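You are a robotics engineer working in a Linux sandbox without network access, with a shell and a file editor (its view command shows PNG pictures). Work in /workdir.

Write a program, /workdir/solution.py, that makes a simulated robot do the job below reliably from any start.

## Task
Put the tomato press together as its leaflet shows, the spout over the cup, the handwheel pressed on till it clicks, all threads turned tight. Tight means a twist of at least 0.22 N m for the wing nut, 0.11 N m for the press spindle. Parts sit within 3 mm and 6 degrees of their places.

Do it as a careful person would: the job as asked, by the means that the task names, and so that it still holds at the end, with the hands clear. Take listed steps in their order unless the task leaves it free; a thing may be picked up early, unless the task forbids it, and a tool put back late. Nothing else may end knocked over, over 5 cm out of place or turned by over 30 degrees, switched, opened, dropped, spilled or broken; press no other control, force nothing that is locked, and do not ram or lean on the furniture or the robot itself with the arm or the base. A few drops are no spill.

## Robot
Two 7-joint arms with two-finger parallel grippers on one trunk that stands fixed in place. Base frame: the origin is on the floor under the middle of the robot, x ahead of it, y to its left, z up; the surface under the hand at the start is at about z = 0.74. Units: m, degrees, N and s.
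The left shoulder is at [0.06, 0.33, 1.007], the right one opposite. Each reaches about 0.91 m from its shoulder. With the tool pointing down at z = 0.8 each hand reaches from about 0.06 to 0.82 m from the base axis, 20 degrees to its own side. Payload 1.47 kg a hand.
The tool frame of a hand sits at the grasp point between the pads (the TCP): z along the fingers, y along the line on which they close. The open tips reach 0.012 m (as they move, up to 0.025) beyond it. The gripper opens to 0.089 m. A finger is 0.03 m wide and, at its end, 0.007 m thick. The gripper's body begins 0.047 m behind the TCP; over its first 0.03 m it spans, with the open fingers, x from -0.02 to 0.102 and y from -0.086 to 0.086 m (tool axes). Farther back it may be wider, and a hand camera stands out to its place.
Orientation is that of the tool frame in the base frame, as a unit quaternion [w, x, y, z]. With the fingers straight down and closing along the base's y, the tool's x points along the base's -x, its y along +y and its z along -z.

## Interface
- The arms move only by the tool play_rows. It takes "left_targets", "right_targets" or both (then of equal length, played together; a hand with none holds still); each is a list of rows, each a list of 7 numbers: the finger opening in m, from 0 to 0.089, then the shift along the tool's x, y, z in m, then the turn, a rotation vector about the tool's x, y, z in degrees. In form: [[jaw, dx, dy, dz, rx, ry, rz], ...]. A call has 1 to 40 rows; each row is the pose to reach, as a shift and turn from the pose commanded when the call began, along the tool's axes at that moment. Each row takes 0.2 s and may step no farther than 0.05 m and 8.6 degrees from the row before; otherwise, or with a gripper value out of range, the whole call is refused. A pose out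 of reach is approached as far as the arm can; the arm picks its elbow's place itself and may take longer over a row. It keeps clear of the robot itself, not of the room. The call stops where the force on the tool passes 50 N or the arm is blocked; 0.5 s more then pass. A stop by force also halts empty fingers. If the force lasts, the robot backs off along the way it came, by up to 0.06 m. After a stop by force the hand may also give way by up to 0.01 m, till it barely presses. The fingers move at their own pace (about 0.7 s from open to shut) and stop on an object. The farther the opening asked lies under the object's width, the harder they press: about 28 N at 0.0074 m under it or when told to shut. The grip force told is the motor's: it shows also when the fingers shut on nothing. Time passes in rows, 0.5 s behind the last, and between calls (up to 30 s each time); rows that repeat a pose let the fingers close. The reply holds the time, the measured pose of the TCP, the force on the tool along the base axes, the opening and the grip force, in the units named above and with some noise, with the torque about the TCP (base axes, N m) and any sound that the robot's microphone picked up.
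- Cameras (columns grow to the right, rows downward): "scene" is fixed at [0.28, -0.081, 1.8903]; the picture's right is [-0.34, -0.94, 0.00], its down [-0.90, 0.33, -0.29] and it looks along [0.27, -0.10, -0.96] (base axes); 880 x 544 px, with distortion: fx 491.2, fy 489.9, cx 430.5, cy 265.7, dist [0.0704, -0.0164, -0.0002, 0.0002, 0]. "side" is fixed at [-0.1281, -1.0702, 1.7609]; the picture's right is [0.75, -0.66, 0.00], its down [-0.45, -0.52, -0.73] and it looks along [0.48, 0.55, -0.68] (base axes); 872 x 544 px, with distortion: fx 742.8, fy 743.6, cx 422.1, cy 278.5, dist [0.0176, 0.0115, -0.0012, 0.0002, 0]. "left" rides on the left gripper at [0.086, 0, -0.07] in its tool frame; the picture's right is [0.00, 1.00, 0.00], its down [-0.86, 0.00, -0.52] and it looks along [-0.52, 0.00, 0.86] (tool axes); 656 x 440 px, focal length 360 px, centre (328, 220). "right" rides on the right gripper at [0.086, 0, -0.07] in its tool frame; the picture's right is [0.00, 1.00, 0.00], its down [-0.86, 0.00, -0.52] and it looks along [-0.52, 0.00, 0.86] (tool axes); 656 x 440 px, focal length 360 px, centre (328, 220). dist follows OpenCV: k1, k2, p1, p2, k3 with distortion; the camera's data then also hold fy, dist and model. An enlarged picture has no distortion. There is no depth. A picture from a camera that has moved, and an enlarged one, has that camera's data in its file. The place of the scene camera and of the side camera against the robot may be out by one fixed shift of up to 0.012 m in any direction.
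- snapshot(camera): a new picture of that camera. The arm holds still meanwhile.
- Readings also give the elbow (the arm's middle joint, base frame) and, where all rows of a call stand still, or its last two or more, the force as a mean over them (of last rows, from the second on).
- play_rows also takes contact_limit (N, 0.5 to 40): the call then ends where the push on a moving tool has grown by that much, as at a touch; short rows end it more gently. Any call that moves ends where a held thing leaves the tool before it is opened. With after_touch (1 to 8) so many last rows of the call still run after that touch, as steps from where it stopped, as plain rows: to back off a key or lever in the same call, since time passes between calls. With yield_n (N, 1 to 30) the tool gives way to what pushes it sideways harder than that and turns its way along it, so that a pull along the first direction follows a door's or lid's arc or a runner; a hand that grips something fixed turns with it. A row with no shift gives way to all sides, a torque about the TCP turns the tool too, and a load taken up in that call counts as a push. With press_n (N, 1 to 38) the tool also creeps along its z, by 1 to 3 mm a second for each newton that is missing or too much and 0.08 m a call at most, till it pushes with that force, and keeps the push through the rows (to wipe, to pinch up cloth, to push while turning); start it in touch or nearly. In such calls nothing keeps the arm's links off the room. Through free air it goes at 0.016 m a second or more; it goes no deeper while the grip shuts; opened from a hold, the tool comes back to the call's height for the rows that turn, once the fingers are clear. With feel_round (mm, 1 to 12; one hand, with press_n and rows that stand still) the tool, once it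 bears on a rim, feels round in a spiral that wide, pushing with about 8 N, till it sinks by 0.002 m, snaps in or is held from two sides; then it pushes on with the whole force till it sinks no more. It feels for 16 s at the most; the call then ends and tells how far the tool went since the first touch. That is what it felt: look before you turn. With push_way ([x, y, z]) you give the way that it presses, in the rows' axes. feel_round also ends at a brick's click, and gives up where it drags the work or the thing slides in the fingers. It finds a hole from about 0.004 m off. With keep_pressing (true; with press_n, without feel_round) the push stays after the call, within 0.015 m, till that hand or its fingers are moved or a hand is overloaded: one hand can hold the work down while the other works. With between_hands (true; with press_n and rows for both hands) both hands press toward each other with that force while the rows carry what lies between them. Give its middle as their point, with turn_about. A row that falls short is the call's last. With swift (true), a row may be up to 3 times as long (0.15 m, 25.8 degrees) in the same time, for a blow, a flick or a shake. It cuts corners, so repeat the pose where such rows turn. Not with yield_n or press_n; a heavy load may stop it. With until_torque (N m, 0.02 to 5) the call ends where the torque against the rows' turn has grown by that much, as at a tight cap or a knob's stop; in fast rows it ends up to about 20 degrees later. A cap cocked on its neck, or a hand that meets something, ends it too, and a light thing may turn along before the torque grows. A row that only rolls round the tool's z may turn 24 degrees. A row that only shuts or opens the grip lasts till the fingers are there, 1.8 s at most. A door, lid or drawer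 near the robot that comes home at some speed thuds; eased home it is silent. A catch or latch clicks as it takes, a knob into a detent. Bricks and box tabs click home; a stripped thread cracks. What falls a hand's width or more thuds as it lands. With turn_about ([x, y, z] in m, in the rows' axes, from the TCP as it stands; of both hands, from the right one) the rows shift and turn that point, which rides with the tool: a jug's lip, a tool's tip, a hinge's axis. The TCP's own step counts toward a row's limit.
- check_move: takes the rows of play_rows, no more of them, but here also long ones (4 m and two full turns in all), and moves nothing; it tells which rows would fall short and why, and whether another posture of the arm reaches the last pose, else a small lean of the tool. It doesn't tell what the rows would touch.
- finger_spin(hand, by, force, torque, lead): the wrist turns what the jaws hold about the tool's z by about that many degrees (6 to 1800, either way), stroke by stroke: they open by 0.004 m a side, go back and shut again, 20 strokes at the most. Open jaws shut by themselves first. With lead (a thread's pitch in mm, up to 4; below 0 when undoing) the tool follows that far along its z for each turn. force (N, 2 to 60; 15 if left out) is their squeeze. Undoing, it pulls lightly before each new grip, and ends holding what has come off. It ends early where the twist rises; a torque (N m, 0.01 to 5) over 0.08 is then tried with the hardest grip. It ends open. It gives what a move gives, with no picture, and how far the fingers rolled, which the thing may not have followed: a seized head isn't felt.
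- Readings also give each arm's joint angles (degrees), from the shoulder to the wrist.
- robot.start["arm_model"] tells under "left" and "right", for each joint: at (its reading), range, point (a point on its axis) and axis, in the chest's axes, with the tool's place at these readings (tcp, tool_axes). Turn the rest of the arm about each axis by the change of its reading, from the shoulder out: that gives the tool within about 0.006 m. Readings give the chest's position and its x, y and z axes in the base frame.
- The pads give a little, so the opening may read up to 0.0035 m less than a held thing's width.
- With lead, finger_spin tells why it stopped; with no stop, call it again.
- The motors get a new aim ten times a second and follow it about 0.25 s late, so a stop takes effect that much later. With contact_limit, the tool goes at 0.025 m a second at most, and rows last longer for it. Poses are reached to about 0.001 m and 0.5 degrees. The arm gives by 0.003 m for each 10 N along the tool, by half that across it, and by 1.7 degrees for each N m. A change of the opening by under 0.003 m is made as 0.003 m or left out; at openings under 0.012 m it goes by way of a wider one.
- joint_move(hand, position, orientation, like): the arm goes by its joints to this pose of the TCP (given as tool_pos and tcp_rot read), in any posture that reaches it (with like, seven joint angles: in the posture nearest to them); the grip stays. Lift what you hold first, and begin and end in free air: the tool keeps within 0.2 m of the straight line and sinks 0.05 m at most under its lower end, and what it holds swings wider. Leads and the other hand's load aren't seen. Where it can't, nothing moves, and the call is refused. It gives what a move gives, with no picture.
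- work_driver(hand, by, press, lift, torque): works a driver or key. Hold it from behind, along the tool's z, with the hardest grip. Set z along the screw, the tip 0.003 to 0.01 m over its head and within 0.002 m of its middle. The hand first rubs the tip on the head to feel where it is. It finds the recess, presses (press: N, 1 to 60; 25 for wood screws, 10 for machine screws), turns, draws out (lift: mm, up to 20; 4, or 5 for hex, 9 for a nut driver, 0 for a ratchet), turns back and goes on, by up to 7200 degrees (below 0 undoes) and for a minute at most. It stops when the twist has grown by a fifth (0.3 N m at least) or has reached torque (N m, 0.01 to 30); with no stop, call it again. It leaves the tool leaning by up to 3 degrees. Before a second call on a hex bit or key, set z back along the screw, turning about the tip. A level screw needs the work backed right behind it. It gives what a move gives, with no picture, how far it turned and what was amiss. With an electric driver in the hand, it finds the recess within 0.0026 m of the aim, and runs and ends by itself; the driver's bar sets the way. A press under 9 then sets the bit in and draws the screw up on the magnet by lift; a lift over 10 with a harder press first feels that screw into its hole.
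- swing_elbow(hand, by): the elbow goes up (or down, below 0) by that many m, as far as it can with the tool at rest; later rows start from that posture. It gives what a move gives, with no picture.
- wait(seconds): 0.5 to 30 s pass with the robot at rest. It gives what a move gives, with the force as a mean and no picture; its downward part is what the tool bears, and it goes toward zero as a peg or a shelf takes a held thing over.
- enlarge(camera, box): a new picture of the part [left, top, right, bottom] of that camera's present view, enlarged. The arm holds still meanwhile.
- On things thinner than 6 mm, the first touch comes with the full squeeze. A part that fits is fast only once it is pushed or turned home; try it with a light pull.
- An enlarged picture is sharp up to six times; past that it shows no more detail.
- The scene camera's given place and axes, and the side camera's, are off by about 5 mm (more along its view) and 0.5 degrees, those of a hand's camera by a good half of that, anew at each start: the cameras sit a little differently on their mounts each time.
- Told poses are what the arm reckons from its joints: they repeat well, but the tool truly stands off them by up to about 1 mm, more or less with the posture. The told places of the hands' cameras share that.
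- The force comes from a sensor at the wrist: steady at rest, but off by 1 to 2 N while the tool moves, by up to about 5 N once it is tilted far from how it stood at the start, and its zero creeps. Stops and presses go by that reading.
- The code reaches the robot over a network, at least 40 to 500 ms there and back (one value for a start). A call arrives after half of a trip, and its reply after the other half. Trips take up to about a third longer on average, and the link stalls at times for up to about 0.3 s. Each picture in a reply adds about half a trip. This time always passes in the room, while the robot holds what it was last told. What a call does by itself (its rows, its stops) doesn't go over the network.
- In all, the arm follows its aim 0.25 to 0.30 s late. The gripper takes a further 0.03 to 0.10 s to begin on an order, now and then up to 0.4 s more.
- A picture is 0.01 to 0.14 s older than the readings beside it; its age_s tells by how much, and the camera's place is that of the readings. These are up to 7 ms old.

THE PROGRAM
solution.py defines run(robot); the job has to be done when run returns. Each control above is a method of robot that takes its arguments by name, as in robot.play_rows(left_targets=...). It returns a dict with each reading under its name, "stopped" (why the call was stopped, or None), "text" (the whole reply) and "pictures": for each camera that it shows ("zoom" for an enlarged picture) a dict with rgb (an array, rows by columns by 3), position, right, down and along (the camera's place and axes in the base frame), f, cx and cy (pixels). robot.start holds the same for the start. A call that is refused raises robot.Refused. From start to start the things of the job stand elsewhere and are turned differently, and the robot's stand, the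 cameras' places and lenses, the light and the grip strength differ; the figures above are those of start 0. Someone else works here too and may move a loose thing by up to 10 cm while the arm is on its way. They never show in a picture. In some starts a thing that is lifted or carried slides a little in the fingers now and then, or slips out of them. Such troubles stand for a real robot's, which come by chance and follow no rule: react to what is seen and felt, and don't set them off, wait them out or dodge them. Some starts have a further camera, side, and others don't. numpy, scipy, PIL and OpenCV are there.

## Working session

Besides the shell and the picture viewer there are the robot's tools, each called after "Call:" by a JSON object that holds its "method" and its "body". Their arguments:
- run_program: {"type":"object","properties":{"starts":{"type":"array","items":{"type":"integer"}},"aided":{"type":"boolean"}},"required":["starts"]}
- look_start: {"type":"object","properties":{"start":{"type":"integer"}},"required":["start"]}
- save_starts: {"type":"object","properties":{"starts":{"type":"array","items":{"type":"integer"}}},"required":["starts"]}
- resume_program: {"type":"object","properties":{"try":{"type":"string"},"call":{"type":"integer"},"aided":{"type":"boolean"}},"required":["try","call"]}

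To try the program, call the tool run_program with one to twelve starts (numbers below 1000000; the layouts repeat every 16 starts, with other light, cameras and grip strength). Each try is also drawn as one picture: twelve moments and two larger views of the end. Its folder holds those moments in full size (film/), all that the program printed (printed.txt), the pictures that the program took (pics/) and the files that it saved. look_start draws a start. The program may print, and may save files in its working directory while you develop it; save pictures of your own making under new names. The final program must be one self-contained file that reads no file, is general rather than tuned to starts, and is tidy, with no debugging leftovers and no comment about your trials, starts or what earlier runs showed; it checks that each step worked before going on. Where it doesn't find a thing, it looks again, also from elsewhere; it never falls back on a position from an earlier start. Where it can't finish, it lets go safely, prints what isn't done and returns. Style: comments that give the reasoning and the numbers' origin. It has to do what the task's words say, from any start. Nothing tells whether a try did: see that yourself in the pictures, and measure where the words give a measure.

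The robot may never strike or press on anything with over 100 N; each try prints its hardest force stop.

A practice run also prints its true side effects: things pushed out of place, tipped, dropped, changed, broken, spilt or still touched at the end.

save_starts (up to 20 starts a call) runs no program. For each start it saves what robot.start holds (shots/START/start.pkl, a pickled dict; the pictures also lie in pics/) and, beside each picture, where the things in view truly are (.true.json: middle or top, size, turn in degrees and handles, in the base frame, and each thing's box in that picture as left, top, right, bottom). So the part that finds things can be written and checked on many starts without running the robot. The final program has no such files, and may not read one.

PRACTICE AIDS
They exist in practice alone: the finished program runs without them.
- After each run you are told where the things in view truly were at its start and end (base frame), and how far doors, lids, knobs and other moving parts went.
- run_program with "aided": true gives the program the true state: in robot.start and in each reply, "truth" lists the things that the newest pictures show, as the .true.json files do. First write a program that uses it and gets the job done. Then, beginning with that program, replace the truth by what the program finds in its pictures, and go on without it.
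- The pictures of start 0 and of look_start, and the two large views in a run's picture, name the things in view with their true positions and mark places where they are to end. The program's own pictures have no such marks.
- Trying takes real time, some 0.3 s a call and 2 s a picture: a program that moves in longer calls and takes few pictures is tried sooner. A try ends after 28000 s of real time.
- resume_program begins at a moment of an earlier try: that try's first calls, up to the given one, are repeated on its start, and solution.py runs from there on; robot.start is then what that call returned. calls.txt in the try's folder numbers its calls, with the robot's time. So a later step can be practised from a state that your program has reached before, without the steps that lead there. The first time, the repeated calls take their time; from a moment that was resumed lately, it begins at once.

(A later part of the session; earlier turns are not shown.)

```bash
cd /workdir; cat src/c_vision.py src/d_parts.py
```

```text
# ---------------------------------------------------------------------------------------------
# Vision. Bare metal mirrors the table, so colour blobs do not outline the parts; their rims do.
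# A part is a list of edge samples. It is found by correlating these with the edge directions in
# pictures rectified to each rim's height, and measured by pulling the samples onto the edges.
# ---------------------------------------------------------------------------------------------
CAMERA_MOUNT = pose((86.4, 0, -69.8), (0, -31.13, 0)) @ upright(yaw=90)


def sample(image, pixels):
    flat = pixels.reshape(-1, 2).astype(np.float32)
    rows = np.pad(flat, ((0, -len(flat) % 1024), (0, 0))).reshape(-1, 1024, 2)  # remap limits the map's sides
    values = cv2.remap(image, rows, None, cv2.INTER_LINEAR).reshape(-1, image.shape[2])
    return values[:len(flat)].reshape(pixels.shape[:-1] + (-1,))


def edges_seen_from(eye, edges, frame):
    """Points and tangents of the samples that face the eye; those of round sides move out to the outline."""
    points = apply(frame, edges[:, :3])
    tangents, *faces = (edges[:, k:k + 3] @ frame[:3, :3].T for k in (3, 6, 9))
    toward = unit(eye - points)
    # What is seen within 10 or 15 degrees of edge-on would crowd many samples onto a few pixels.
    facing = np.maximum(*((face * toward).sum(1) - 0.17 * norm(face) for face in faces)) >= 0
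    facing &= abs((tangents * toward).sum(1)) < 0.966
    return (points + edges[:, 12:] * unit(np.cross(tangents, toward)))[facing], tangents[facing]


class View:
    """One picture of a hand's camera."""

    def __init__(self, picture, hand):
        self.hand, self.opening = hand, hand.opening
        axes = Rotation.from_matrix(np.array([picture['right'], picture['down'], picture['along']]).T)
        # The picture's axes are told more finely than the tool's, but its place is told in a frame up to
        # 1 mm off that of the tool readings, so it is taken from those. The arm is at rest.
        tool = pose(hand.told[:3, 3], axes.as_matrix() @ CAMERA_MOUNT[:3, :3].T)
        self.told = tool @ CAMERA_MOUNT
        self.off = from_metres(picture['position']) - self.told[:3, 3]  #DBG
        self.focal = picture['f']
        self.rgb = picture['rgb']
        self.centre = np.array([picture['cx'], picture['cy']]) - 0.5
        self.size = np.array(self.rgb.shape[1::-1])

    @property
    @functools.lru_cache(8)
    def colour(self):
        """Logarithms make contrast independent of the light. Channels: brightness, red over green and
        blue over green; the last two count double, as grey steel and wood differ mostly in hue."""
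        logs = np.log(cv2.GaussianBlur(self.rgb.astype(np.float32), (0, 0), 0.7) + 12)
        return logs @ np.array([[0.3, 0.5, 0.2], [2, -2, 0], [0, -2, 2]], np.float32).T

    @property
    def camera(self):
        return self.hand.to_world @ self.told @ self.hand.mount_error

    def project(self, points):
        local = apply(inv(self.camera), points)
        return local[..., :2] / np.maximum(local[..., 2:], 1) * self.focal + self.centre

    def shows(self, points, margin=3):
        """Which points lie inside the picture and are not behind a finger."""
        pixels = self.project(points)
        inside = ((pixels > margin) & (pixels < self.size - 1 - margin)).all(-1)
        to_tool = CAMERA_MOUNT @ inv(self.hand.to_world @ self.told)
        eye, ends = apply(to_tool, self.camera[:3, 3]), apply(to_tool, points)
        tip = tip_length(self.opening)
        # The camera looks between the fingers. A ray is cut if it meets a finger or a knuckle in one of
        # these planes beside the gap: (distance from the pad, start of the finger behind its tip).
        for beside, behind in ((0, -2), (4, -2), (8, -2), (14, 18), (24, 40), (34, 50), (45, 62)):
            aside = ends[..., 1] - eye[1]
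            share = (self.opening / 2 + beside - np.sign(aside) * eye[1]) / np.maximum(abs(aside), 1e-6)
            hit = eye + share[..., None] * (ends - eye)
            inside &= ~((share < 0.99) & (abs(hit[..., 0]) < 18) & (hit[..., 2] < tip - behind))
        return inside

    def edge_points(self, edges, frame):
        """Points and tangents of the samples that this picture would show of a part at `frame`."""
        points, tangents = edges_seen_from(self.camera[:3, 3], edges, frame)
        shown = self.shows(points)
        return points[shown], tangents[shown]

    def nearest_edges(self, points, tangents, reach):
        """For each sample the pixel of the best edge within `reach` mm, its normal and a weight of 0 to 1."""
        pixels = self.project(points)
        along = unit(self.project(points + 0.1 * tangents) - pixels)
        normals = along[:, ::-1] * (1, -1)
        scale = self.focal / np.maximum(norm(points - self.camera[:3, 3]), 30)
        span = max(reach * np.median(scale), 1.5)
        offsets = np.arange(-np.ceil(2 * span) - 2, np.ceil(2 * span) + 3) / 2
        line = pixels[:, None] + offsets[:, None] * normals[:, None]
        before, after = (sample(self.colour, line + side * along[:, None]) for side in (-1.2, 1.2))
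        profile = (before + after + sample(self.colour, line)) / 3
        strength = norm(profile[:, 2:] - profile[:, :-2])
        offsets = offsets[1:-1]
        left, middle, right = strength[:, :-2], strength[:, 1:-1], strength[:, 2:]
        clear = np.maximum(middle - norm(after - before)[:, 2:-2] / 2.4, 0)  # crossing edges do not count
        weights = clear ** 2 / (clear ** 2 + 0.03 ** 2)                      # 0.03 per pixel: well over the grain
        merit = (middle >= np.maximum(left, right)) * weights * clear ** 0.3 * np.exp(-(offsets[1:-1] / span) ** 2)
        best = np.arange(len(points)), merit.argmax(1)
        vertex = 0.25 * (left - right)[best] / np.minimum((left + right - 2 * middle)[best], -1e-9)
        found = pixels + (offsets[1:-1][best[1]] + np.clip(vertex, -0.25, 0.25))[:, None] * normals
        return found, normals / scale[:, None], weights[best] * (merit[best] > 0)


def fit(views, edges, frame_for, spread, reaches=(2.0, 1.2, 0.7, 0.5, 0.4)):
    """Pull a model onto the pictures' edges.

    `frame_for(x)` gives the part's pose for the unknowns x, which start at zero and are expected
    within `spread`. Returns the pose and the share of the visible samples that lie on an edge."""
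    x, spread, share = np.zeros(len(spread)), np.asarray(spread, float), 0.0
    for reach in reaches:
        matches, frame = [], frame_for(x)
        for view in views:
            points, tangents = view.edge_points(edges, frame)
            if len(points):
                matches.append((view, apply(inv(frame), points), *view.nearest_edges(points, tangents, reach)))
        if sum(len(match[1]) for match in matches) < 15:
            return frame, 0.0

        def misses(unknowns):
            moved = frame_for(unknowns)
            return np.concatenate([((view.project(apply(moved, local)) - found) * normals).sum(1)
                                   for view, local, found, normals, _ in matches])

        weights, miss = np.concatenate([match[4] for match in matches]), misses(x)
        slopes = np.stack([(misses(x + 0.01 * step) - miss) / 0.01 for step in np.eye(len(x))], 1)
        change = np.zeros(len(x))
        for _ in range(4):
            # Neighbouring samples share their errors, so each counts as a measurement good to 1 mm only.
            trust = weights / (1 + ((miss + slopes @ change) / (0.4 * reach)) ** 2) ** 2
            change = np.linalg.solve(slopes.T * trust @ slopes + np.diag(spread ** -2),
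                                     -slopes.T * trust @ miss - x / spread ** 2)
        x = x + change
        share = np.mean(weights * (abs(miss + slopes @ change) < max(0.5, reach)))
    return frame_for(x), share


class Sweep:
    """Edge directions over a window of the table, pooled from several views, for any height.

    An edge is sharp only at its true height, where all the views agree on it. Directions are kept
    as complex numbers of twice their angle, so grain and wood streaks cancel round a closed rim."""

    def __init__(self, views, middle, half, cell):
        self.cell, self.planes, self.sources = cell, {}, []
        self.corner = np.asarray(middle[:2]) - half
        self.shape = tuple((2 * np.broadcast_to(half, 2) / cell).astype(int))
        for view in views:
            shrink = min(1.0, 1.3 * view.camera[2, 3] / view.focal / cell)
            image = cv2.resize(view.colour, None, fx=shrink, fy=shrink, interpolation=cv2.INTER_AREA)
            lens = np.array([[view.focal, 0, view.centre[0] + 0.5], [0, view.focal, view.centre[1] + 0.5], [0, 0, 1]])
            lens = np.array([[shrink, 0, -0.5], [0, shrink, -0.5], [0, 0, 1]]) @ lens
            pixels = np.stack(np.meshgrid(*map(np.arange, image.shape[1::-1]), [1]), -1)[:, :, 0]
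            rays = pixels[::2, ::2] @ np.linalg.inv(lens).T
            # Steep views count most: in flat ones the parts hide their own rims and each other.
            steep = (unit(rays) @ view.camera[2, :3]) ** 4
            weight = view.shows(apply(view.camera, 300 * rays)) * (steep + 0.02)
            weight = cv2.resize(weight, image.shape[1::-1], interpolation=cv2.INTER_NEAREST)
            self.sources.append((np.dstack([image, weight.astype(np.float32)]), lens @ inv(view.camera)[:3]))

    def plane(self, z):
        if z not in self.planes:
            total, count = np.zeros(self.shape, np.complex64), np.zeros(self.shape, np.float32)
            to_table = np.array([[0, self.cell, self.corner[0]], [self.cell, 0, self.corner[1]], [0, 0, z], [0, 0, 1]])
            for image, projection in self.sources:
                flat = cv2.warpPerspective(image, projection @ to_table, self.shape[::-1], flags=cv2.WARP_INVERSE_MAP + 1)
                shown = cv2.erode(flat[..., 3], np.ones((5, 5)))
                left, top, width, height = cv2.boundingRect((shown > 0).astype(np.uint8))
                if width:
                    box = np.s_[top:top + height, left:left + width]
                    dx, dy = (cv2.Sobel(flat[box], -1, *order, scale=1 / 8)[..., :3] for order in ((0, 1), (1, 0)))
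                    doubled = ((dx + 1j * dy) ** 2).sum(-1)
                    total[box] += shown[box] * doubled / (abs(doubled) + 0.04 ** 2)
                    count[box] += shown[box]
            mean = 127 * total / (count + 0.02)
            self.planes[z] = np.round([mean.real, mean.imag]).astype(np.int8)
        return self.planes[z]

    def scores(self, edges, frame):
        """For each cell, how well the part fits when shifted from `frame` to there: -1 to 1."""
        points, tangents = edges_seen_from(1e4 * UP, edges, frame)
        weights = -(tangents[:, 0] - 1j * tangents[:, 1]) ** 2
        heights = np.round(points[:, 2] / 3) * 3
        total = np.zeros(self.shape, np.float32)
        rows, columns = self.shape
        for (i, j), z, weight in zip(np.round(points[:, :2] / self.cell).astype(int), heights, weights):
            if abs(i) < rows and abs(j) < columns:
                real, imaginary = self.plane(z)[:, max(i, 0):rows + min(i, 0), max(j, 0):columns + min(j, 0)]
                total[max(-i, 0):rows + min(-i, 0), max(-j, 0):columns + min(-j, 0)] += cv2.addWeighted(
                    real, weight.real, imaginary, -weight.imag, 0, dtype=cv2.CV_32F)
        return total / float(127 * abs(weights).sum())

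    def peaks(self, edges, frames, count, apart):
        """The best (score, pose) pairs over all the window and all of `frames`, at least `apart` mm apart."""
        best, which, found = np.full(self.shape, -1, np.float32), np.zeros(self.shape, int), []
        for index, frame in enumerate(frames):
            scores = self.scores(edges, frame)
            which[scores > best] = index
            np.maximum(best, scores, out=best)
        for _ in range(count):
            i, j = np.unravel_index(best.argmax(), best.shape)
            place = (*(self.corner + self.cell * np.array([i, j])), 0)
            found.append((best[i, j], shifted(frames[which[i, j]], place)))
            cv2.circle(best, (int(j), int(i)), int(apart / self.cell), -1, -1)
        return found


# ---------------------------------------------------------------------------------------------
# The parts, as measured in calibrated pictures of the hand cameras. Each has its origin in the
# middle of its underside, as it stands in the finished press.
# ---------------------------------------------------------------------------------------------
ROD_Y, ROD_TOP, PEDESTAL_TOP, RING_X, WHEEL_TOP = 94.0, 213.7, 80.0, -106.0, 28.2


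def rim(radius, z, x=0.0, y=0.0, up=1, out=1, keep=None):
    """Edge samples of a circle between a face that looks `up` and a wall that looks `out`, or is hidden.

    A sample is a point, its tangent, the normals of its two faces and the radius of a round side."""
    angles = np.linspace(0, 2 * np.pi, int(np.clip(3 * radius, 24, 90)), endpoint=False)
    radial = np.stack([np.cos(angles), np.sin(angles), 0 * angles], 1)
    face = 0 * radial + up * UP
    edges = np.hstack([radial * radius + (x, y, z), np.cross(UP, radial), face, radial if out else face, 0 * radial[:, :1]])
    return edges if keep is None else edges[keep(edges[:, 0], edges[:, 1])]


def line(start, end, step=2.5, faces=(0,) * 6):
    """Edge samples of a straight edge; without the normals of its faces it shows from all sides."""
    start, end = np.array(start, float), np.array(end, float)
    return np.array([[*point, *unit(end - start), *faces, 0]
                     for point in np.linspace(start, end, max(3, int(norm(end - start) / step)))])


def barrel(low, high, radii, step=2.5):
    """Edge samples of both outlines of a cylinder about the z axis, or with two radii of a slender cone."""
    edges = line(low * UP, high * UP, step)
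    edges[:, 12] = np.linspace(*np.broadcast_to(radii, 2), len(edges))
    return np.vstack([edges, edges * ([1] * 12 + [-1])])


def wings(*corners):
    """Edge samples of a wing nut's two wings, 3.6 mm thick, from the corners (x, z) of one of them."""
    sides = [line((a[0], 1.8, a[1]), (b[0], 1.8, b[1]), 1.5, (0, 1, 0, b[1] - a[1], 0, a[0] - b[0]))
             for a, b in zip(corners, corners[1:])]
    return both_sides(*sides, *(moved(side, upright(yaw=180)) for side in sides))


def both_sides(*edges):
    """The edges and their mirror images across y = 0."""
    edges = np.vstack(edges)
    return np.vstack([edges, edges * ([1, -1, 1] * 4 + [1])])


def moved(edges, frame):
    vectors = [edges[:, k:k + 3] @ frame[:3, :3].T for k in (3, 6, 9)]
    return np.hstack([apply(frame, edges[:, :3]), *vectors, edges[:, 12:]])


def disc(radius, low, high, x=0.0, y=0.0, bore=-1e3):
    """A solid is its pose, its half sizes, the radius that widens its footprint and that of its bore."""
    return upright(x, y, (low + high) / 2), (0, 0, (high - low) / 2), radius, bore


def block(xs, ys, zs, frame=np.eye(4)):
    corners = np.array([xs, ys, zs], float)
    return frame @ pose(corners.mean(1)), abs(corners[:, 1] - corners[:, 0]) / 2, 0.0, -1e3


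@dataclass
class Grip:
    tool: np.ndarray     # the tool's pose in the part's frame
    width: float         # what the jaws read when they hold
    gap: float           # their opening on the way in
    cost: float
    final: bool          # good enough to mount the part with, not just to move it over the table
    skims: bool          # the finger tips have to touch the top that it lies on


def pinches(places, width, gap, depths, tilts=range(0, 51, 10), final_tilt=50, cost=0.0, across=(0, 6, 11)):
    """Grips that close along y at each of `places`.

    Tilting about the closing axis leaves the pads flat on the part and adds reach. The place is met
    by a point `depth` behind the tips; for low parts it lies `across` toward the corner that dips."""
    return [Grip(place @ tool_turn(0, tilt) @ pose((np.sign(tilt) * aside, 0, depth - tip_length(width))), width, gap,
                 cost + abs(tilt) / 50 + abs(aside) / 20 + rank / 2, abs(tilt) <= final_tilt, not depth)
            for place, tilt, (rank, depth), aside in itertools.product(places, tilts, enumerate(depths), across)
            if tilt or not aside]


def outline_of(solids):
    """Points on the solids, as balls, close enough together for the margins kept while carrying."""
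    points = []
    for frame, (x, y, z), radius, _ in solids:
        if radius:
            ring = [radius * direction(a) for a in np.linspace(0, 360, int(radius / 2) + 6, endpoint=False)]
        else:
            ring = [(a, b, 0) for a in np.linspace(-x, x, int(x / 7) + 2) for b in np.linspace(-y, y, int(y / 7) + 2)]
        points += [apply(frame, ring + height * UP) for height in np.linspace(-z, z, int(z / 12) + 2)]
    return np.pad(np.vstack(points), ((0, 0), (0, 1)))


@dataclass(eq=False)
class Kind:
    name: str
    edges: np.ndarray
    face: np.ndarray                 # samples on faces that look up, to check the colour
    paint: str
    solids: list
    grips: list = field(default_factory=list)
    repeat: int = 0                  # it looks the same after this turn about its axis; 0 for a round part
    score: float = 0.5               # least correlation to count as found; look-alikes stay below
    count: int = 1
    shelf: float = 0.0               # the height at which it is laid out
    rests: tuple = (0,)              # leans at which it may be set down, the usual one first,
    falls: tuple = ()                # and others that it may fall into, flat or propped on an edge
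    sides: tuple = ()                # more edges, which tell little while the part stands upright

    def __post_init__(self):
        self.all_edges, self.outline = np.vstack([self.edges, *self.sides]), outline_of(self.solids)
        self.middle = (self.all_edges[:, 2].min() + self.all_edges[:, 2].max()) / 2 * UP
        self.radius = norm(self.all_edges[:, :3] - self.middle).max()
        self.usual = self.lying(self.rests[0], self.shelf)

    def edges_at(self, frame):
        return self.all_edges if lean_of(frame) > 20 else self.edges

    def foot(self, frame):
        """The middle of its lowest points."""
        points = apply(frame, self.outline[:, :3])
        return points[points[:, 2] < points[:, 2].min() + 0.3].mean(0)

    def lying(self, lean, height=0.0, spin=90):
        """Its pose when it leans by this much on a top of that height, with its middle over the origin."""
        if not lean:
            return upright(z=height)
        frame = pose(turn=(0, lean, 0)) @ upright(yaw=spin if self.repeat else 0) @ pose(-self.middle)
        return raised(frame, height - self.foot(frame)[2])

    def lies(self, heights):
        """All the ways it may lie on tops of these heights. A nut on its side may have a wing on the table."""
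        return [self.lying(lean, height, spin) for lean in (*self.rests, *self.falls) for height in heights
                for spin in ((90, 68, 112) if self.repeat and lean == 90 else (90,))]


BASE = Kind('base', np.vstack([
    rim(47.95, PEDESTAL_TOP), rim(30.45, 16, RING_X), rim(26.3, 16, RING_X),
    both_sides(rim(4.25, ROD_TOP, y=ROD_Y), rim(9.85, PEDESTAL_TOP, y=ROD_Y), *(
        line((*a, 9), (*b, 9), step=6) for a, b in (((55.5, 0), (55.5, 98)), ((36, 118), (-38, 118)),
                                                    ((-54, 111), (-135, 40)), ((-140.5, 26), (-140.5, 0)))))]),
    rim(30, PEDESTAL_TOP), 'red',
    [block((-50, 56), (-118, 118), (0, 10)), block((-95, 0), (-100, 100), (0, 10)), disc(45, 0, 16, -98),
     disc(48, 0, PEDESTAL_TOP), *(disc(r, 0, top, y=y) for r, top in ((10, 80), (5.2, ROD_TOP)) for y in (ROD_Y, -ROD_Y))],
    repeat=360, score=0.25)
# The leaflet is an A3 sheet on a stand that leans back by 30 degrees; its origin is on its lower edge.
LEAFLET = Kind('leaflet', both_sides(line((0, 0, 4.5), (0, 208, 4.5), step=8), line((2, 210, 8), (60, 210, 108), step=4)),
               line((10, -180, 22), (10, 180, 22), step=10), 'grey',
               [block((0, 140), (-214, 214), (-100, 325), pose(4.5 * UP, (0, 30, 0))), block((0, 230), (-214, 214), (0, 5))],
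               repeat=360, score=0.6)
RACK = Kind('rack', np.vstack([
    both_sides(line((-97, 49.7, 21.5), (97, 49.7, 21.5), step=6), line((99.3, 0, 21.5), (99.3, 48, 21.5), step=6),
               line((-99.3, 0, 21.5), (-99.3, 48, 21.5), step=6), rim(12.5, 33.3, -54.5, 27)),
    rim(8.4, 21.5, 70, -25), rim(5.5, 21.5, 12, -25), rim(9, 125.5, 15.5, 28), rim(9, 125.5, 72.5, 28)]),
    rim(9, 33.3, -54.5, 27), 'grey',
    [block((-100, 100), (-50, 50), (0, 21.5)), *(block((-74, -35), (y - 4, y + 4), (0, 30.8)) for y in (27, -27)),
     *(disc(4.5, 27, 48, x, 28) for x in (15.5, 72.5))],
    repeat=360, score=0.35)

# A part that has fallen over is taken with the hand tilted one way and stood up with it tilted the other way.
RIGHTING = (-40, -50, -60)
CUP = Kind('cup', np.vstack([rim(28, 60), rim(26.25, 60, out=0)]), rim(27.1, 60), 'grey',
           [disc(28, 40, 60, bore=26), disc(27, 20, 40, bore=25), disc(25.5, 0, 20)],
           pinches([upright(z=48)], 56, 72, (14, 8))
           + pinches([upright(z=38)], 54, 70, (16,), (*RIGHTING, -120, -130, -140), 60, across=(0,)),
           rests=(0, 87), falls=(10, 75, 100, 180), sides=(rim(24.9, 0, up=-1), barrel(3, 57, (25.05, 27.85), 2)))
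SIEVE = Kind('sieve', np.vstack([rim(29, 21), rim(22, 21)]), rim(25.5, 21), 'grey', [disc(29, 16, 21), disc(24, 0, 16)],
             pinches([upright(z=18.5)], 58, 72, (9, 6)), falls=(12, 25))
PAN = Kind('pan', np.vstack([*(rim(r, 22, keep=lambda x, y: x > -70) for r in (74.75, 71.75)), both_sides(
    rim(6, 3, y=ROD_Y), line((-100, 13.5, 22), (-76, 13.5, 22)), line((-100, 10.5, 22), (-76, 10.5, 22)),
    line((14, 82, 3), (14, 107, 3)), line((-14, 82, 3), (-14, 107, 3)), line((-13, 108, 3), (13, 108, 3)))]),
    rim(40, 3), 'grey',
    [disc(74.75, 0, 22, bore=71.75), disc(72, 0, 3), block((-100, -73), (-13.5, 13.5), (0, 22)),
     block((-14, 14), (-108, 108), (0, 3)), *(disc(4.7, 0, 8, *(60 * direction(a))[:2]) for a in range(45, 360, 90))],
    pinches([upright(-91, 0, 12, yaw) for yaw in (0, 180)], 27, 38, (9.5, 7), (0, 10), across=(0,))
    + pinches([upright(yaw=a) @ upright(0, y, 13) for a in range(0, 360, 15) for y in (72.5, -72.5)], 4.5, 13, (8,),
              (0, 10), -1, 1.0, (0,)),
    repeat=360, score=0.42)
TRAY = Kind('tray', np.vstack([rim(56, 18), rim(53.75, 18)]), rim(47, 4), 'grey',
            [disc(56, 0, 18, bore=53.5), disc(56, 0, 4)],
            pinches([upright(0, y, 13.5) for y in (53.7, -53.7)], 4.6, 13, (7, 5), (0, 10, 20), across=(0, 6)), falls=(6, 12))
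BASKET = Kind('basket', np.vstack([rim(51.5, 72), rim(49, 72)]), rim(50.25, 72), 'grey', [disc(51.5, 0, 72, bore=49)],
              pinches([upright(0, y, 59) for y in (49.1, -49.1)], 4.8, 14, (16,), (0, 10, 20, 30), across=(0,)),
              falls=(6, 12))
PLATE = Kind('plate', np.vstack([rim(11, 83), rim(6.5, 83, out=0), rim(47, 4.5)[::2]]), rim(35, 6), 'red',
             [disc(47, 0, 6), disc(11, 0, 83)], pinches([upright(z=76)], 22, 36, (14, 7))
             + pinches([upright(z=62)], 22, 36, (12, 8), (-50, -60), -1, across=(0, -6)),
             falls=(9, 17, 105, 115), sides=(rim(47, 0.5, up=-1, out=0)[::2], barrel(35, 80, 11, 4)))
PAD = Kind('pad', np.vstack([rim(12, 17.5, out=0), rim(13, 7, up=-1), barrel(8, 16, 13, 1.5)]), rim(5, 15), 'yellow',
           [disc(13, 7, 17.5), disc(4, 0, 7)], pinches([upright(z=12)], 26, 38, (7, 5), range(-60, 51, 10), 60)
           + pinches([upright(z=11)], 26, 36, (5, 3.5), (-120,), across=(-11, -9)),
           score=0.4, rests=(0, 38, 105), falls=(20, 65, 90, 160, 180), sides=(rim(13, 16.5), rim(4, 0, up=-1, out=0)))
TUBE = Kind('tube', np.vstack([rim(9, 104), rim(6.5, 104, out=0)]), rim(7.7, 104), 'grey', [disc(9, 0, 104)],
            pinches([upright(z=94)], 18, 30, (14,), across=(0,))
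            + pinches([upright(z=z) for z in (80, 55)], 18, 28, (8, 5), RIGHTING, 60, across=(-9.5,)),
            score=0.62, count=2, shelf=21.5, rests=(0, 90), falls=(13, 26, 68, 75, 82),
            sides=(rim(9, 0, up=-1), rim(6.5, 0, up=-1, out=0), barrel(3, 101, 9, 4)))
BEAM = Kind('crossbeam', both_sides(
    line((16, 0, 16), (16, 110, 16), step=4), line((-16, 0, 16), (-16, 110, 16), step=4),
    line((-14, 112, 16), (14, 112, 16)), rim(5.45, 16, y=ROD_Y), rim(8.25, 16, keep=lambda x, y: y > 0)),
    line((0, 20, 16), (0, 80, 16)), 'red', [block((-16, 16), (-112, 112), (0, 16))],
    pinches([upright(z=9, yaw=90)], 32, 44, (7, 5), range(0, 41, 10)),
    repeat=180, score=0.48)
# Grips near the beam's ends cannot lift its 0.39 kg but will do to slide it. They may also lean across it for reach.
BEAM_DRAGS = [grip for y, roll in itertools.product((95, -95, 75, -75), range(-15, 16, 5))
              for grip in pinches([upright(0, y, 9 + abs(roll) / 2.6, 90) @ pose(turn=(roll, 0, 0))], 32, 42, (6, 4.5),
                                  range(0, 51, 10), cost=(roll / 8) ** 2 + (95 - abs(y)) / 40)]
# Off its bar in the rack, a washer can only be pinched with the very tips.
WASHER = Kind('washer', np.vstack([rim(12.5, 2.5), rim(5.5, 2.5)]), rim(9, 2.5), 'grey', [disc(12.5, 0, 2.5)],
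              pinches([upright(z=1.25)], 25, 36, (6.5, 4.5), (0, 10, 20, 30))
              + pinches([upright(x, 0, 1.25) for x in (0, 7, -7)], 25, 31, (0,), (0,), cost=2.0),
              count=2, shelf=30.8, falls=(25,))
NUT = Kind('wing nut', np.vstack([*(rim(r, 11.7, keep=lambda x, y: abs(y) > 2.4) for r in (10, 6.25)), both_sides(
    *(line((12 * s, 1.8, 21), (19 * s, 1.8, 21), 1.2, (0, 0, 1) * 2) for s in (1, -1)))]), rim(8.1, 11.7), 'grey',
    [disc(10, 0, 11.7), block((-15, 15), (-2, 2), (6, 10)), block((-21, 21), (-2, 2), (10, 22))],
    pinches([upright(z=8)], 20, 32, (6, 4), final_tilt=30)
    + pinches([upright(z=8, yaw=a) for a in (20, -20, 40, -40)], 20, 40, (6, 4), final_tilt=-1, cost=1.0)
    + pinches([upright(z=14, yaw=a) for a in (90, 70, 110)], 41, 52, (5, 3), (-30, -45, -60, -70), -1, 1.0, (-6, -11)),
    repeat=180, score=0.45, count=2, rests=(0, 20, 38), falls=(90, 128),
    sides=(rim(9.9, 0, up=-1), barrel(0.5, 11, 9.9, 1.5), wings((10, 3.7), (20.8, 10.2), (20.8, 18)),
           wings((15.5, 21.5), (7.5, 17.7), (7.5, 12))))
SPINDLE = Kind('spindle', np.vstack([
    rim(15, 56), rim(15, 44, up=-1), rim(4.5, 69), rim(6.5, 0, up=-1), barrel(45, 55, 15, 1.5), barrel(58, 67, 5.5, 1.5),
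    barrel(2, 42, 7.5)]), line((0, 0, 5), (0, 0, 60)), 'grey', [disc(7.2, 0, 44), disc(15, 44, 56), disc(5.5, 56, 69)],
    pinches([upright(z=50)], 30, 44, (9, 6), range(-80, 81, 10), 50), score=0.31, rests=(80,), falls=(50, 65, 100, 120))
WHEEL = Kind('handwheel', np.vstack([*(rim(39.5, 5.5) + np.eye(13)[12] * side for side in (5.5, -5.5)),
                                     rim(13.5, 25), rim(10.5, WHEEL_TOP, out=0)]), rim(39.5, 11), 'grey',
             [disc(45, 0, 11, bore=34), disc(40, 0, 8), disc(13.5, 0, WHEEL_TOP)], pinches([upright(z=19)], 27, 39, (8, 6)),
             falls=(9, 17))
# The more telling shapes come first, so that what they cover is not taken for one of the later ones.
LOOSE_KINDS = (PAN, TRAY, BASKET, WHEEL, PLATE, BEAM, CUP, SIEVE, TUBE, WASHER, PAD, SPINDLE, NUT)


@dataclass(eq=False)
class Part:
    kind: Kind
    pose: np.ndarray
    mounted: bool = False

    @property
    def middle(self):
        return apply(self.pose, self.kind.middle)
```

```bash
cd /workdir; cat src/e_plan.py
```

```text
# ---------------------------------------------------------------------------------------------
# Planning. Once the base is found, the world frame is its frame: x away from the robot, y along
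# the line of the rods.
# ---------------------------------------------------------------------------------------------
WORK_AREA = np.array([350, 570])   # half sizes of this job's share of the bench
LIFT = 35.0      # this much higher, the fingers are clear of the part in any grip
RELEASE = 5.0    # the jaws open by this much to let go
FIRST_TURN = 15  # a threaded part has to be turned at least this far either way of its goal before it is let go
EASY = 6.0       # a plan of this cost, from tilt, stretch and tight room, is good enough not to look for a detour
# The table, the wall behind it, and room for whatever the neighbours keep on either side.
ROOM = [block((-380, 400), (-2000, 580), (-100, 0)), block((390, 600), (-2000, 2000), (0, 1500)),
        block((-200, 400), (590, 2000), (0, 130)), block((130, 400), (-2000, -610), (0, 330))]


class Obstacles:
    def __init__(self, parts, solids=()):
        solids = [*solids, *((part.pose @ solid[0], *solid[1:]) for part in parts for solid in part.kind.solids)]
        frames, self.half, self.radius, self.bore = (np.array(column, float) for column in zip(*solids))
        self.frames = inv(frames)

    def clearance(self, balls):
        """The least distance between any of the balls (x, y, z, radius) and any solid."""
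        local = self.frames[:, :3, :3] @ balls[:, :3].T + self.frames[:, :3, 3:]
        x, y, z = (abs(local) - self.half[..., None]).transpose(1, 0, 2)

        def combined(a, b):
            return np.hypot(np.maximum(a, 0), np.maximum(b, 0)) + np.minimum(np.maximum(a, b), 0)

        across = np.maximum(combined(x, y) - self.radius[:, None], self.bore[:, None] - np.hypot(x, y))
        return (combined(across, z) - balls[:, 3]).min()


@dataclass
class Move:
    cost: float
    hand: 'Hand'
    grip: Grip
    start: np.ndarray         # the part's pose when taken and when put down, each turned about
    goal: np.ndarray = None   # its own axis the way that suits the hand
    drag: tuple = None        # length and turn, if the part is slid rather than carried
    aside: bool = False       # it only goes to another place on the table


def alike(kind, frame):
    """All the poses in which the part is the same as at `frame`, in steps of 15 degrees for round ones."""
    ends = [frame, frame @ pose(2 * kind.middle, (0, 180, 0))] if kind is TUBE else [frame]
    return [end @ upright(yaw=yaw) for end in ends for yaw in range(0, 360, kind.repeat or 15)]


def turned_rests(kind, rest, step=None):
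    """The rest pose at all yaws that differ; by default in steps that move the part's far points by 3 mm."""
    span = 360 if 3 < lean_of(rest) < 177 else kind.repeat or 1
    return [upright(yaw=yaw) @ rest for yaw in np.arange(0, span, step or min(10, np.degrees(3 / kind.radius)))]


def easiest(hand, kind, grip, frames, opening, hover, others, budget, spin=0):
    """Of the poses `frames` of a part, the one where the hand holds it most easily, and can also
    turn it by `spin` either way: (cost, pose) or None."""
    ranked = []
    for frame in frames:
        tools = [frame @ upright(yaw=angle) @ grip.tool for angle in sorted({0, spin, -spin}, key=abs)]
        if lean_of(tools[0]) > 117:
            slack = min(hand.reach_left(raised(tool, height)) for tool in tools for height in (0, hover))
            twist = max(abs(hand.twist(tool)) for tool in tools)
            if slack > 2 and twist < 150:
                cost = 4 * (1 + tools[0][2, 2]) + max(0, 1 - slack / 25) ** 2 + (twist / 200) ** 2
                ranked.append((cost + EASY * hand.mishaps_at(tools[0]), frame, tools))
    gripper, best = gripper_balls(opening, tip_length(grip.width)), None
    table = Obstacles([], ROOM)
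    for cost, frame, tools in sorted(ranked, key=lambda entry: entry[0]):
        if cost >= budget:
            break
        balls = placed_balls(tools[0], gripper)
        # The table and the part itself are known to a few tenths of a mm; other things deserve a wider berth.
        if table.clearance(balls) < 1 or Obstacles([Part(kind, frame)]).clearance(balls) < 0.7:
            continue
        balls = np.vstack([placed_balls(tool, gripper) for tool in tools])
        postures = [hand.posture(tool) for tool in tools] if others.clearance(balls) > 0.5 else [None]
        if any(joints is None for joints in postures):
            continue
        arm_room = min(others.clearance(hand.arm_balls(joints)) for joints in postures)
        cost += 2 * max(0, 1 - arm_room / 30) ** 2
        if arm_room > 10 and cost < budget:
            # The way in and out is straight up, and the pan and the beam overhang what lies beside the press.
            room = others.clearance(np.vstack([balls + (0, 0, height, 0) for height in range(0, 130, 10)]))
            cost += 2 * max(0, 1 - room / 8) ** 2
            if room > 0.5 and cost < budget:
                best, budget = (cost, frame), cost
    return best


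def ways_to_take(hands, part, grips, obstacles):
    """The easiest moves without a goal for each grip and hand, the easiest first."""
    kind, moves = part.kind, []
    starts = alike(kind, part.pose)
    for grip, hand in itertools.product(sorted(grips, key=lambda grip: grip.cost), hands):
        # Ways far worse than the best can still be the only ones that suit the goal, but there is a limit.
        budget = min([move.cost + 6 for move in moves] + [20]) - grip.cost
        take = easiest(hand, kind, grip, starts, grip.gap, LIFT, obstacles, budget)
        if take:
            moves.append(Move(grip.cost + take[0], hand, grip, take[1]))
    return sorted(moves, key=lambda move: move.cost)


def completed(takes, kind, goals, hover, obstacles, spin=0):
    """The easiest of `takes` that can also lower the part from `hover` above one of `goals`, or None."""
    best, goals = None, [frame for goal in goals for frame in alike(kind, goal)]
    for take in takes:
        budget = (best.cost if best else 25) - take.cost
        put = budget > 0 and easiest(take.hand, kind, take.grip, goals, take.grip.width + RELEASE, hover, obstacles,
                                     budget, spin)
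        if put:
            best = Move(take.cost + put[0], take.hand, take.grip, take.start, put[1])
    return best


def plan_move(hands, part, goals, hover, others):
    """The easiest way for one hand to take the part and mount it, or None."""
    obstacles, grips = Obstacles(others), [grip for grip in part.kind.grips if grip.final]
    spin = FIRST_TURN if part.kind in (NUT, SPINDLE) else 0
    return completed(ways_to_take(hands, part, grips, obstacles), part.kind, goals, hover, obstacles, spin)


def free_spots(kind, rest, obstacles):
    """Places on the table between the robot and the press for a part lying like this: (cost, pose), the best first."""
    spots = []
    for x, y, frame in itertools.product(range(-320, -60, 30), range(-450, 451, 30), turned_rests(kind, rest, 45)):
        spot = shifted(frame, (x, y, 0))
        balls = placed_balls(spot, kind.outline)
        room = obstacles.clearance(balls * (1, 1, 0, 1) + (0, 0, 5, 0))
        if room > 15 and (abs(balls[:, :2]) < WORK_AREA).all():
            spots.append((max(0, 60 - room) / 20 + np.hypot(x + 220, y) / 200, spot))
    return sorted(spots, key=lambda entry: entry[0])


def plan_stopover(hands, part, goals, hover, others):
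    """A move to a free spot of the table from where the part can be mounted, or None.

    It serves to change hands, to trade a cramped or far-reaching grip for a proper one, or to stand a
    fallen part up. One that lies upside down takes two such moves."""
    kind, obstacles, best = part.kind, Obstacles(others), None
    takes = ways_to_take(hands, part, kind.grips, obstacles)
    for lean in kind.rests if takes else ():
        for cost, spot in free_spots(kind, kind.lying(lean), obstacles)[:60]:
            there = completed(takes, kind, [spot], LIFT, obstacles)
            onward = there and plan_move(hands, Part(kind, spot), goals, hover, others)
            if there and (onward or lean < lean_of(part.pose) - 45):
                there.cost, there.aside = there.cost + cost + (onward.cost if onward else EASY), True
                best = there if best is None or there.cost < best.cost else best
            if best and best.cost < takes[0].cost + cost + EASY + 3 * (lean_of(part.pose) > 45):
                break
        if best:
            return best
    return None


def trailing(take, length, turn):
    """The beam's poses as its gripped end is drawn `length` mm, `turn` degrees off its axis, and it swings in behind."""
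    end = take.start @ upright(0, take.grip.tool[1, 3])
    way = upright(yaw=turn)[:3, :3] @ unit(end[:3, 3] - take.start[:3, 3])
    return [shifted(end @ upright(yaw=turn * share), way * length * share) @ inv(end) @ take.start
            for share in np.linspace(0, 1, int(length / 15))[1:]]


def plan_drag(hands, part, goals, hover, others):
    """A way to slide the beam out of a gap, to where a hand can take it by its middle, or None."""
    obstacles = Obstacles(others)
    takes = ways_to_take(hands, part, BEAM_DRAGS, obstacles)
    # The best grip at either end for either hand: the others would meet the same things on the way.
    takes = {(take.hand, round(take.start[1, 1] * np.sign(take.grip.tool[1, 3]))): take for take in takes[::-1]}.values()
    best = None
    for take, turn, length in itertools.product(takes, (0, 15, -15, 30, -30, 45, -45), (120, 170, 240, 320)):
        hand, grip, cost = take.hand, take.grip, take.cost + length / 300
        path = trailing(take, length, turn)
        balls = np.vstack([BEAM.outline, placed_balls(grip.tool, gripper_balls(grip.gap, tip_length(grip.width)))])
        if best and cost > best.cost or min(hand.reach_left(frame @ grip.tool) for frame in path) < 2:
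            continue
        room = min(obstacles.clearance(placed_balls(frame, balls)) - min(5, k) for k, frame in enumerate(path))
        joints = [hand.posture(frame @ grip.tool) for frame in path[::2]] if room > 0 else [None]
        if all(q is not None and obstacles.clearance(hand.arm_balls(q)) > 15 for q in joints):
            onward = plan_move(hands, Part(BEAM, path[-1]), goals, hover, others)
            if onward and (best is None or cost + onward.cost < best.cost):
                best = Move(cost + onward.cost, hand, grip, take.start, path[-1], (length, turn), True)
    return best


def plan_next(hands, part, goals, hover, others):
    """The next move with this part: straight to its place, or aside first if that is easier. None if there is neither."""
    moves = []
    for planner in (plan_move, plan_drag, plan_stopover) if part.kind is BEAM else (plan_move, plan_stopover):
        if all(move.cost > EASY and not move.aside for move in moves):
            moves += filter(None, [planner(hands, part, goals, hover, others)])
    return min(moves, key=lambda move: move.cost + 2 * move.aside, default=None)
```

```bash
cd /workdir; cat src/f_hand.py
```

```text
# ---------------------------------------------------------------------------------------------
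# One arm: its moves and its pictures.
# ---------------------------------------------------------------------------------------------
OPEN = 89.0
CLUTTER_TOP = 150.0   # over all that lies loose: a tube in the rack ends at 126
SWING_HEIGHT = 360.0  # a move by the joints may sink by 50 mm, and the highest thing, the leaflet, ends at 286


class Trouble(Exception):
    """Something did not go as planned; the message says what was seen or felt."""


def between(start, end, pace):
    """Poses along a straight line, `pace` mm and 7.5 degrees apart at most (a row may turn by 8.6)."""
    step = inv(start) @ end
    count = int(np.ceil(max(norm(step[:3, 3]) / pace, norm(turn_vector(step)) / 7.5, 0.5)))
    return [start @ pose(step[:3, 3] * k / count, turn_vector(step) * k / count) for k in range(1, count + 1)]


def aimed_at(point, distance, turn, above_axis=0.0):
    """The tool pose with this orientation that has `point` in the picture's middle, or so many degrees over it."""
    ray = pose(turn=(above_axis, 0, 0))[:3, 2]
    return shifted(pose(turn=turn[:3, :3]), point - turn[:3, :3] @ apply(CAMERA_MOUNT, distance * ray))


class Hand:
    """One arm with its gripper and camera. Its poses are in the world frame."""

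    def __init__(self, robot, side):
        self.robot, self.side = robot, side
        self.sign = 1 if side == 'left' else -1
        self.to_world = np.eye(4)       # from the frame that this arm's readings are in
        self.mount_error = np.eye(4)    # from the camera's true pose to its told one
        self.table_colour = np.zeros(3)
        self.jaws = OPEN                # the opening asked for
        self.load = np.zeros((0, 4))    # what it holds, as balls in the tool frame
        self.heard = ''                 # the sounds told in its replies
        self.mishaps = []               # poses at which a grip or a fit has failed
        picture = robot.start['pictures'][side]
        self.focal, self.size = picture['f'], np.array(picture['rgb'].shape[1::-1])
        self.read(robot.start)

    def read(self, reply):
        def reading(name):
            return np.array(reply[f'{self.side}_{name}'], float)

        self.told = pose(from_metres(reading('tool_pos')), Rotation.from_quat(np.roll(reading('tcp_rot'), -1)).as_matrix())
        self.joints, self.opening = reading('joint angles'), float(reading('width')) * 1000
        self.force, self.torque = reading('ft_force'), reading('ft_torque')
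        self.heard += str(reply.get('heard', ''))
        self.reply = reply  #DBG
        return reply.get('stopped')

    @property
    def pose(self):
        return self.to_world @ self.told

    @property
    def shoulder(self):
        return apply(self.to_world, SHOULDERS[self.side])

    @property
    def home(self):
        """Out to its own side, off the table and out of the other arm's way."""
        return self.to_world @ shifted(tool_turn(50 * self.sign), (250, 560 * self.sign, 360))

    def reach_left(self, tool):
        return reach_left(self.side, inv(self.to_world) @ tool)

    def posture(self, tool):
        return posture(self.side, inv(self.to_world) @ tool)

    def bearing(self, point):
        return heading(point - self.shoulder)

    def twist(self, tool):
        """About what the last joint has to turn by; it ends at 175, where the camera faces the shoulder."""
        return wrap(heading(tool[:3, 1]) + 90 - self.bearing(tool[:3, 3]))

    def mishaps_at(self, tool):
        changes = [inv(mishap) @ tool for mishap in self.mishaps]
        return sum(norm(change[:3, 3]) < 20 and norm(turn_vector(change)) < 25 for change in changes)

    def arm_balls(self, joints):
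        return placed_balls(self.to_world, arm_balls(self.side, joints))

    def balls(self):
        return np.vstack([gripper_balls(round(self.opening), round(tip_length(self.opening))), self.load])

    def within_reach(self, tool, slack=10):
        """The pose, drawn toward the shoulder till the arm has that much stretch left."""
        for _ in range(20):
            missing = slack - self.reach_left(tool)
            if missing > 0.1:
                tool = shifted(tool, -missing * direction(self.bearing(tool[:3, 3])))
        return tool

    def over(self, tips, opening, roll=0.0):
        """The pose with the finger tips at this point and the fingers down, rolled clockwise by `roll`.
        At the top of the press the arm is at full stretch, and may have to lean them out by a few degrees."""
        for lean in np.arange(0, 20, 0.5):
            tool = pose(tips + 4 * UP) @ tool_turn(self.bearing(tips), lean) @ upright(z=4 - tip_length(opening), yaw=roll)
            if self.reach_left(tool) > 6:
                break
        return tool

    def play(self, rows, **options):
        """Play rows of (shift, turn) along the tool's axes. Returns why the robot stopped, or None."""
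        rows = [[self.jaws / 1000, *np.divide(row[:3], 1000), *row[3:]] for row in rows]
        stopped = self.read(self.robot.play_rows(**{f'{self.side}_targets': np.array(rows).tolist()}, **options))
        if stopped and 'left the tool' in stopped:
            log(stopped[:80], 'of', len(rows), 'at', self.pose[:3, 3].round())  #DBG
            raise Trouble(f'the part slipped out of the {self.side} hand')
        return stopped

    def rest(self, rows, **options):
        return self.play(np.zeros((rows, 6)), **options)

    def pushing(self, force, way=-UP):
        """The options that keep up a push, by default straight down."""
        return dict(press_n=force, push_way=(way @ self.pose[:3, :3]).tolist())

    def holds(self, width):
        """The pads give by up to 3.5 mm; on nothing the jaws close by all the 8 mm that they are told to."""
        return max(1.5, width - 4) < self.opening < width + 3

    def move(self, *goals, pace=40, hold=0, **options):
        """Go straight from pose to pose, `pace` mm a row, and rest for `hold` rows.

        Rows count from the pose last commanded. Reckoning them from the measured pose instead takes
        out whatever the arm has sagged or stuck by."""
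        poses = [step for a, b in zip((self.pose, *goals), goals) for step in between(a, b, pace)] + [goals[-1]] * hold
        for first in range(0, len(poses), 22):   # so a call turns by less than half a turn
            if first and norm((self.pose - poses[first - 1])[:3, 3]) > 9:
                raise Trouble(f'the {self.side} arm fell short of its path')
            steps = inv(self.pose) @ np.array(poses[first:first + 22])
            stopped = self.play([(*step[:3, 3], *turn_vector(step)) for step in steps], **options)
            if stopped:
                return stopped
        return None

    def go(self, *goals, **how):
        """A move through free air, where any stop is trouble."""
        stopped = self.move(*goals, **how)
        if stopped:
            raise Trouble(f'the {self.side} arm stopped: {stopped}')

    def settle(self, goal, pace=10, within=0.35):
        """Get to a pose nearby as exactly as the joints' friction lets it: to about 0.3 mm."""
        for _ in range(3):
            self.go(goal, pace=pace, hold=2)
            miss = inv(goal) @ self.pose
            if max(norm(miss[:3, 3]), 1.4 * norm(turn_vector(miss))) < within:
                return
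        if norm(miss[:3, 3]) > 2.5:
            raise Trouble(f'the {self.side} arm stays {norm(miss[:3, 3]):.0f} mm off its aim')

    def roll(self, angle, pace=22.5, **options):
        """Roll clockwise about the tool's axis; such rows may turn by 24 degrees."""
        angles = np.linspace(0, angle, int(abs(angle) / (pace + 0.1)) + 2)[1:]
        return self.play([(0, 0, 0, 0, 0, each) for each in (*angles, angle)], **options)

    def tighten(self, torque):
        """Roll on by up to 48 degrees, till the torque reads this much. Under load single readings
        scatter by 0.06 N m, so a high one is checked against three more."""
        for _ in range(16):
            self.roll(3)
            readings = [self.torque[2]]
            while np.mean(readings) > torque:
                if len(readings) == 4:
                    log('  tightened', readings)  #DBG
                    return True
                self.rest(1)
                readings.append(self.torque[2])
            log('  tighten', readings)  #DBG
        return False

    def set_jaws(self, opening):
        self.jaws = float(np.clip(opening, 0, OPEN))
        self.rest(2)

    def swing_to(self, goal):
        """Go by the joints, into the posture that the plans assume."""
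        told, joints = inv(self.to_world) @ goal, self.posture(goal)
        self.read(self.robot.joint_move(
            hand=self.side, position=((told[:3, 3] + TABLE_Z * UP) / 1000).tolist(), like=joints.tolist(),
            orientation=np.roll(Rotation.from_matrix(told[:3, :3]).as_quat(), 1).tolist()))

    def mind_elbow(self, goal, obstacles):
        """Rows let the elbow drift aside. Raise it if the forearm would then come close to something at `goal`."""
        balls = placed_balls(pose((goal - self.pose)[:3, 3]), self.arm_balls(self.joints))
        if obstacles.clearance(balls) < 35:
            self.read(self.robot.swing_elbow(hand=self.side, by=0.15))
            log(f'  elbow {obstacles.clearance(balls):.0f} ->', obstacles.clearance(placed_balls(pose((goal - self.pose)[:3, 3]), self.arm_balls(self.joints))), self.joints, self.posture(self.pose))  #DBG

    def arc(self, start, end, pace):
        """Poses from one to the other that circle the shoulder and keep the last joint off its end."""
        def polar(tool):
            offset = tool[:3, 3] - self.shoulder
            local = upright(yaw=-heading(offset)) @ tool
            swing = unit(np.cross(-UP, local[:3, 2])) * (180 - lean_of(local))
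            return np.array([heading(offset), norm(offset[:2]), offset[2], yaw_of(pose(turn=-swing) @ local), *swing])

        a, b = polar(start), polar(end)
        change = b - a
        length = np.hypot(np.radians(change[0]) * max(a[1], b[1]), norm(change[1:3]))
        count = int(np.ceil(max(length / pace, (abs(change[0] + change[3]) + norm(change[4:])) / 7, 0.5)))
        return [pose(self.shoulder) @ upright(yaw=p[0]) @ pose((p[1], 0, p[2]), p[4:]) @ tool_turn(p[3])
                for p in np.linspace(a, b, count + 1)[1:]]

    def route(self, goal, obstacles):
        """Up, across and down to `goal`, at the lowest height that passes everything by 25 mm."""
        start, balls, pace = self.pose, self.balls(), 30 if len(self.load) else 38
        ends = [placed_balls(tool, balls) for tool in (start, goal)]
        floor = max(start[2, 3], goal[2, 3])
        if norm((goal - start)[:2, 3]) > 100:
            # Things may have been moved since they were seen, so long ways lead over all of them.
            floor = max(floor, *(CLUTTER_TOP + tool[2, 3] - end[:, 2].min() for tool, end in zip((start, goal), ends)))
        slack = min(10, self.reach_left(start), self.reach_left(goal))
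        paths = []
        for height in np.arange(floor, floor + 300, 25):
            corners = [start, *(raised(tool, height - tool[2, 3]) for tool in (start, goal)), goal]
            path = [self.within_reach(tool, slack) for a, b in zip(corners, corners[1:]) if not np.allclose(a, b)
                    for tool in self.arc(a, b, pace)]
            lack = 0.0
            for tool in path:
                # Straight over either end the way is as free as the end itself, however tight that is.
                here = placed_balls(tool, balls)
                margin = min(25, *(norm((here - end)[:, :2]).max() - 3 for end in ends))
                if margin > 0:
                    joints = self.posture(tool)
                    here = here if joints is None else np.vstack([here, self.arm_balls(joints)])
                    lack = max(lack, margin / 2 + max(margin - 12.5, 0) - obstacles.clearance(here))
            paths.append((lack, path))
            if not lack:
                break
        lack, path = min(paths, key=lambda entry: entry[0])
        if lack > 20:
            raise Trouble(f'there is no free way for the {self.side} arm')
        self.lack = lack  #DBG
        return (*path, goal)

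    def unwind(self, goal, obstacles):
        """Rise, and go by the joints to a pose high up on the way to `goal`."""
        height = SWING_HEIGHT + max(0, (self.pose[2, 3] - placed_balls(self.pose, self.load)[:, 2]).max(initial=0))
        self.go(*self.route(self.within_reach(raised(self.pose, max(0, height - self.pose[2, 3]))), obstacles))
        bearing, distance = self.bearing(goal[:3, 3]), norm((goal[:3, 3] - self.shoulder)[:2])
        place = (*(self.shoulder + max(distance, 350) * direction(bearing))[:2], height)
        log('  unwind', self.joints.round())  #DBG
        self.swing_to(self.within_reach(shifted(tool_turn(bearing), place), 50))

    def travel(self, goal, obstacles, feel=False):
        """Go to `goal`. With `feel` it goes slowly and stops at a touch, in case a thing has been put in its way.

        Where two joints line up, rows wind them against each other. That lays the elbow aside and would
        end at a joint's stop, so it is undone in time, if possible while the hand is empty."""
        if max(abs(self.joints[2]), abs(self.joints[4]) - 30) > (100 if len(self.load) else 50):
            self.unwind(goal, obstacles)
        self.go(*self.route(goal, obstacles), hold=1, **(dict(contact_limit=8) if feel else {}))
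        log(f'  travel {self.side} {goal[:3, 3].round()} lack {self.lack:.0f} miss {(self.pose - goal)[:3, 3].round(1)} slack {self.reach_left(goal):.0f} elbow {forward(self.side, self.joints)[0][2, 3]:.0f}/{0 if self.posture(goal) is None else forward(self.side, self.posture(goal))[0][2, 3]:.0f} armroom {obstacles.clearance(self.arm_balls(self.joints)):.0f} q {self.joints.round().astype(int)}')  #DBG
        if norm((self.pose - goal)[:3, 3]) > 12:
            raise Trouble(f'the {self.side} arm fell short of its goal')

    def picture(self, box=None):
        if box is None:
            return View(self.robot.snapshot(camera=self.side)['pictures'][self.side], self)
        return View(self.robot.enlarge(camera=self.side, box=[int(edge) for edge in box])['pictures']['zoom'], self)

    def close_up(self, points, margin):
        """An enlarged picture of these points and `margin` mm round them; past 6 times it gains nothing."""
        local = apply(inv(self.pose @ CAMERA_MOUNT), points)
        depth = np.maximum(local[:, 2:], 20)
        low, high = (np.clip((local[:, :2] + side * margin) / depth * self.focal + self.size / 2, 0, self.size)
                     for side in (-1, 1))
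        low, high = low.min(0), high.max(0)
        size = self.size * np.clip(((high - low) / self.size).max(), 1 / 6, 1)
        corner = np.clip((low + high - size) / 2, 0, self.size - size)
        return self.picture([*corner, *(corner + size)])

    def quarters(self):
        """The whole view in four enlarged pictures, which overlap so that no rim is lost on a seam."""
        size = 0.54 * self.size
        corners = np.array([(0, 0), (1, 0), (0, 1), (1, 1)]) * (self.size - size)
        return [self.picture([*corner, *(corner + size)]) for corner in corners]
```

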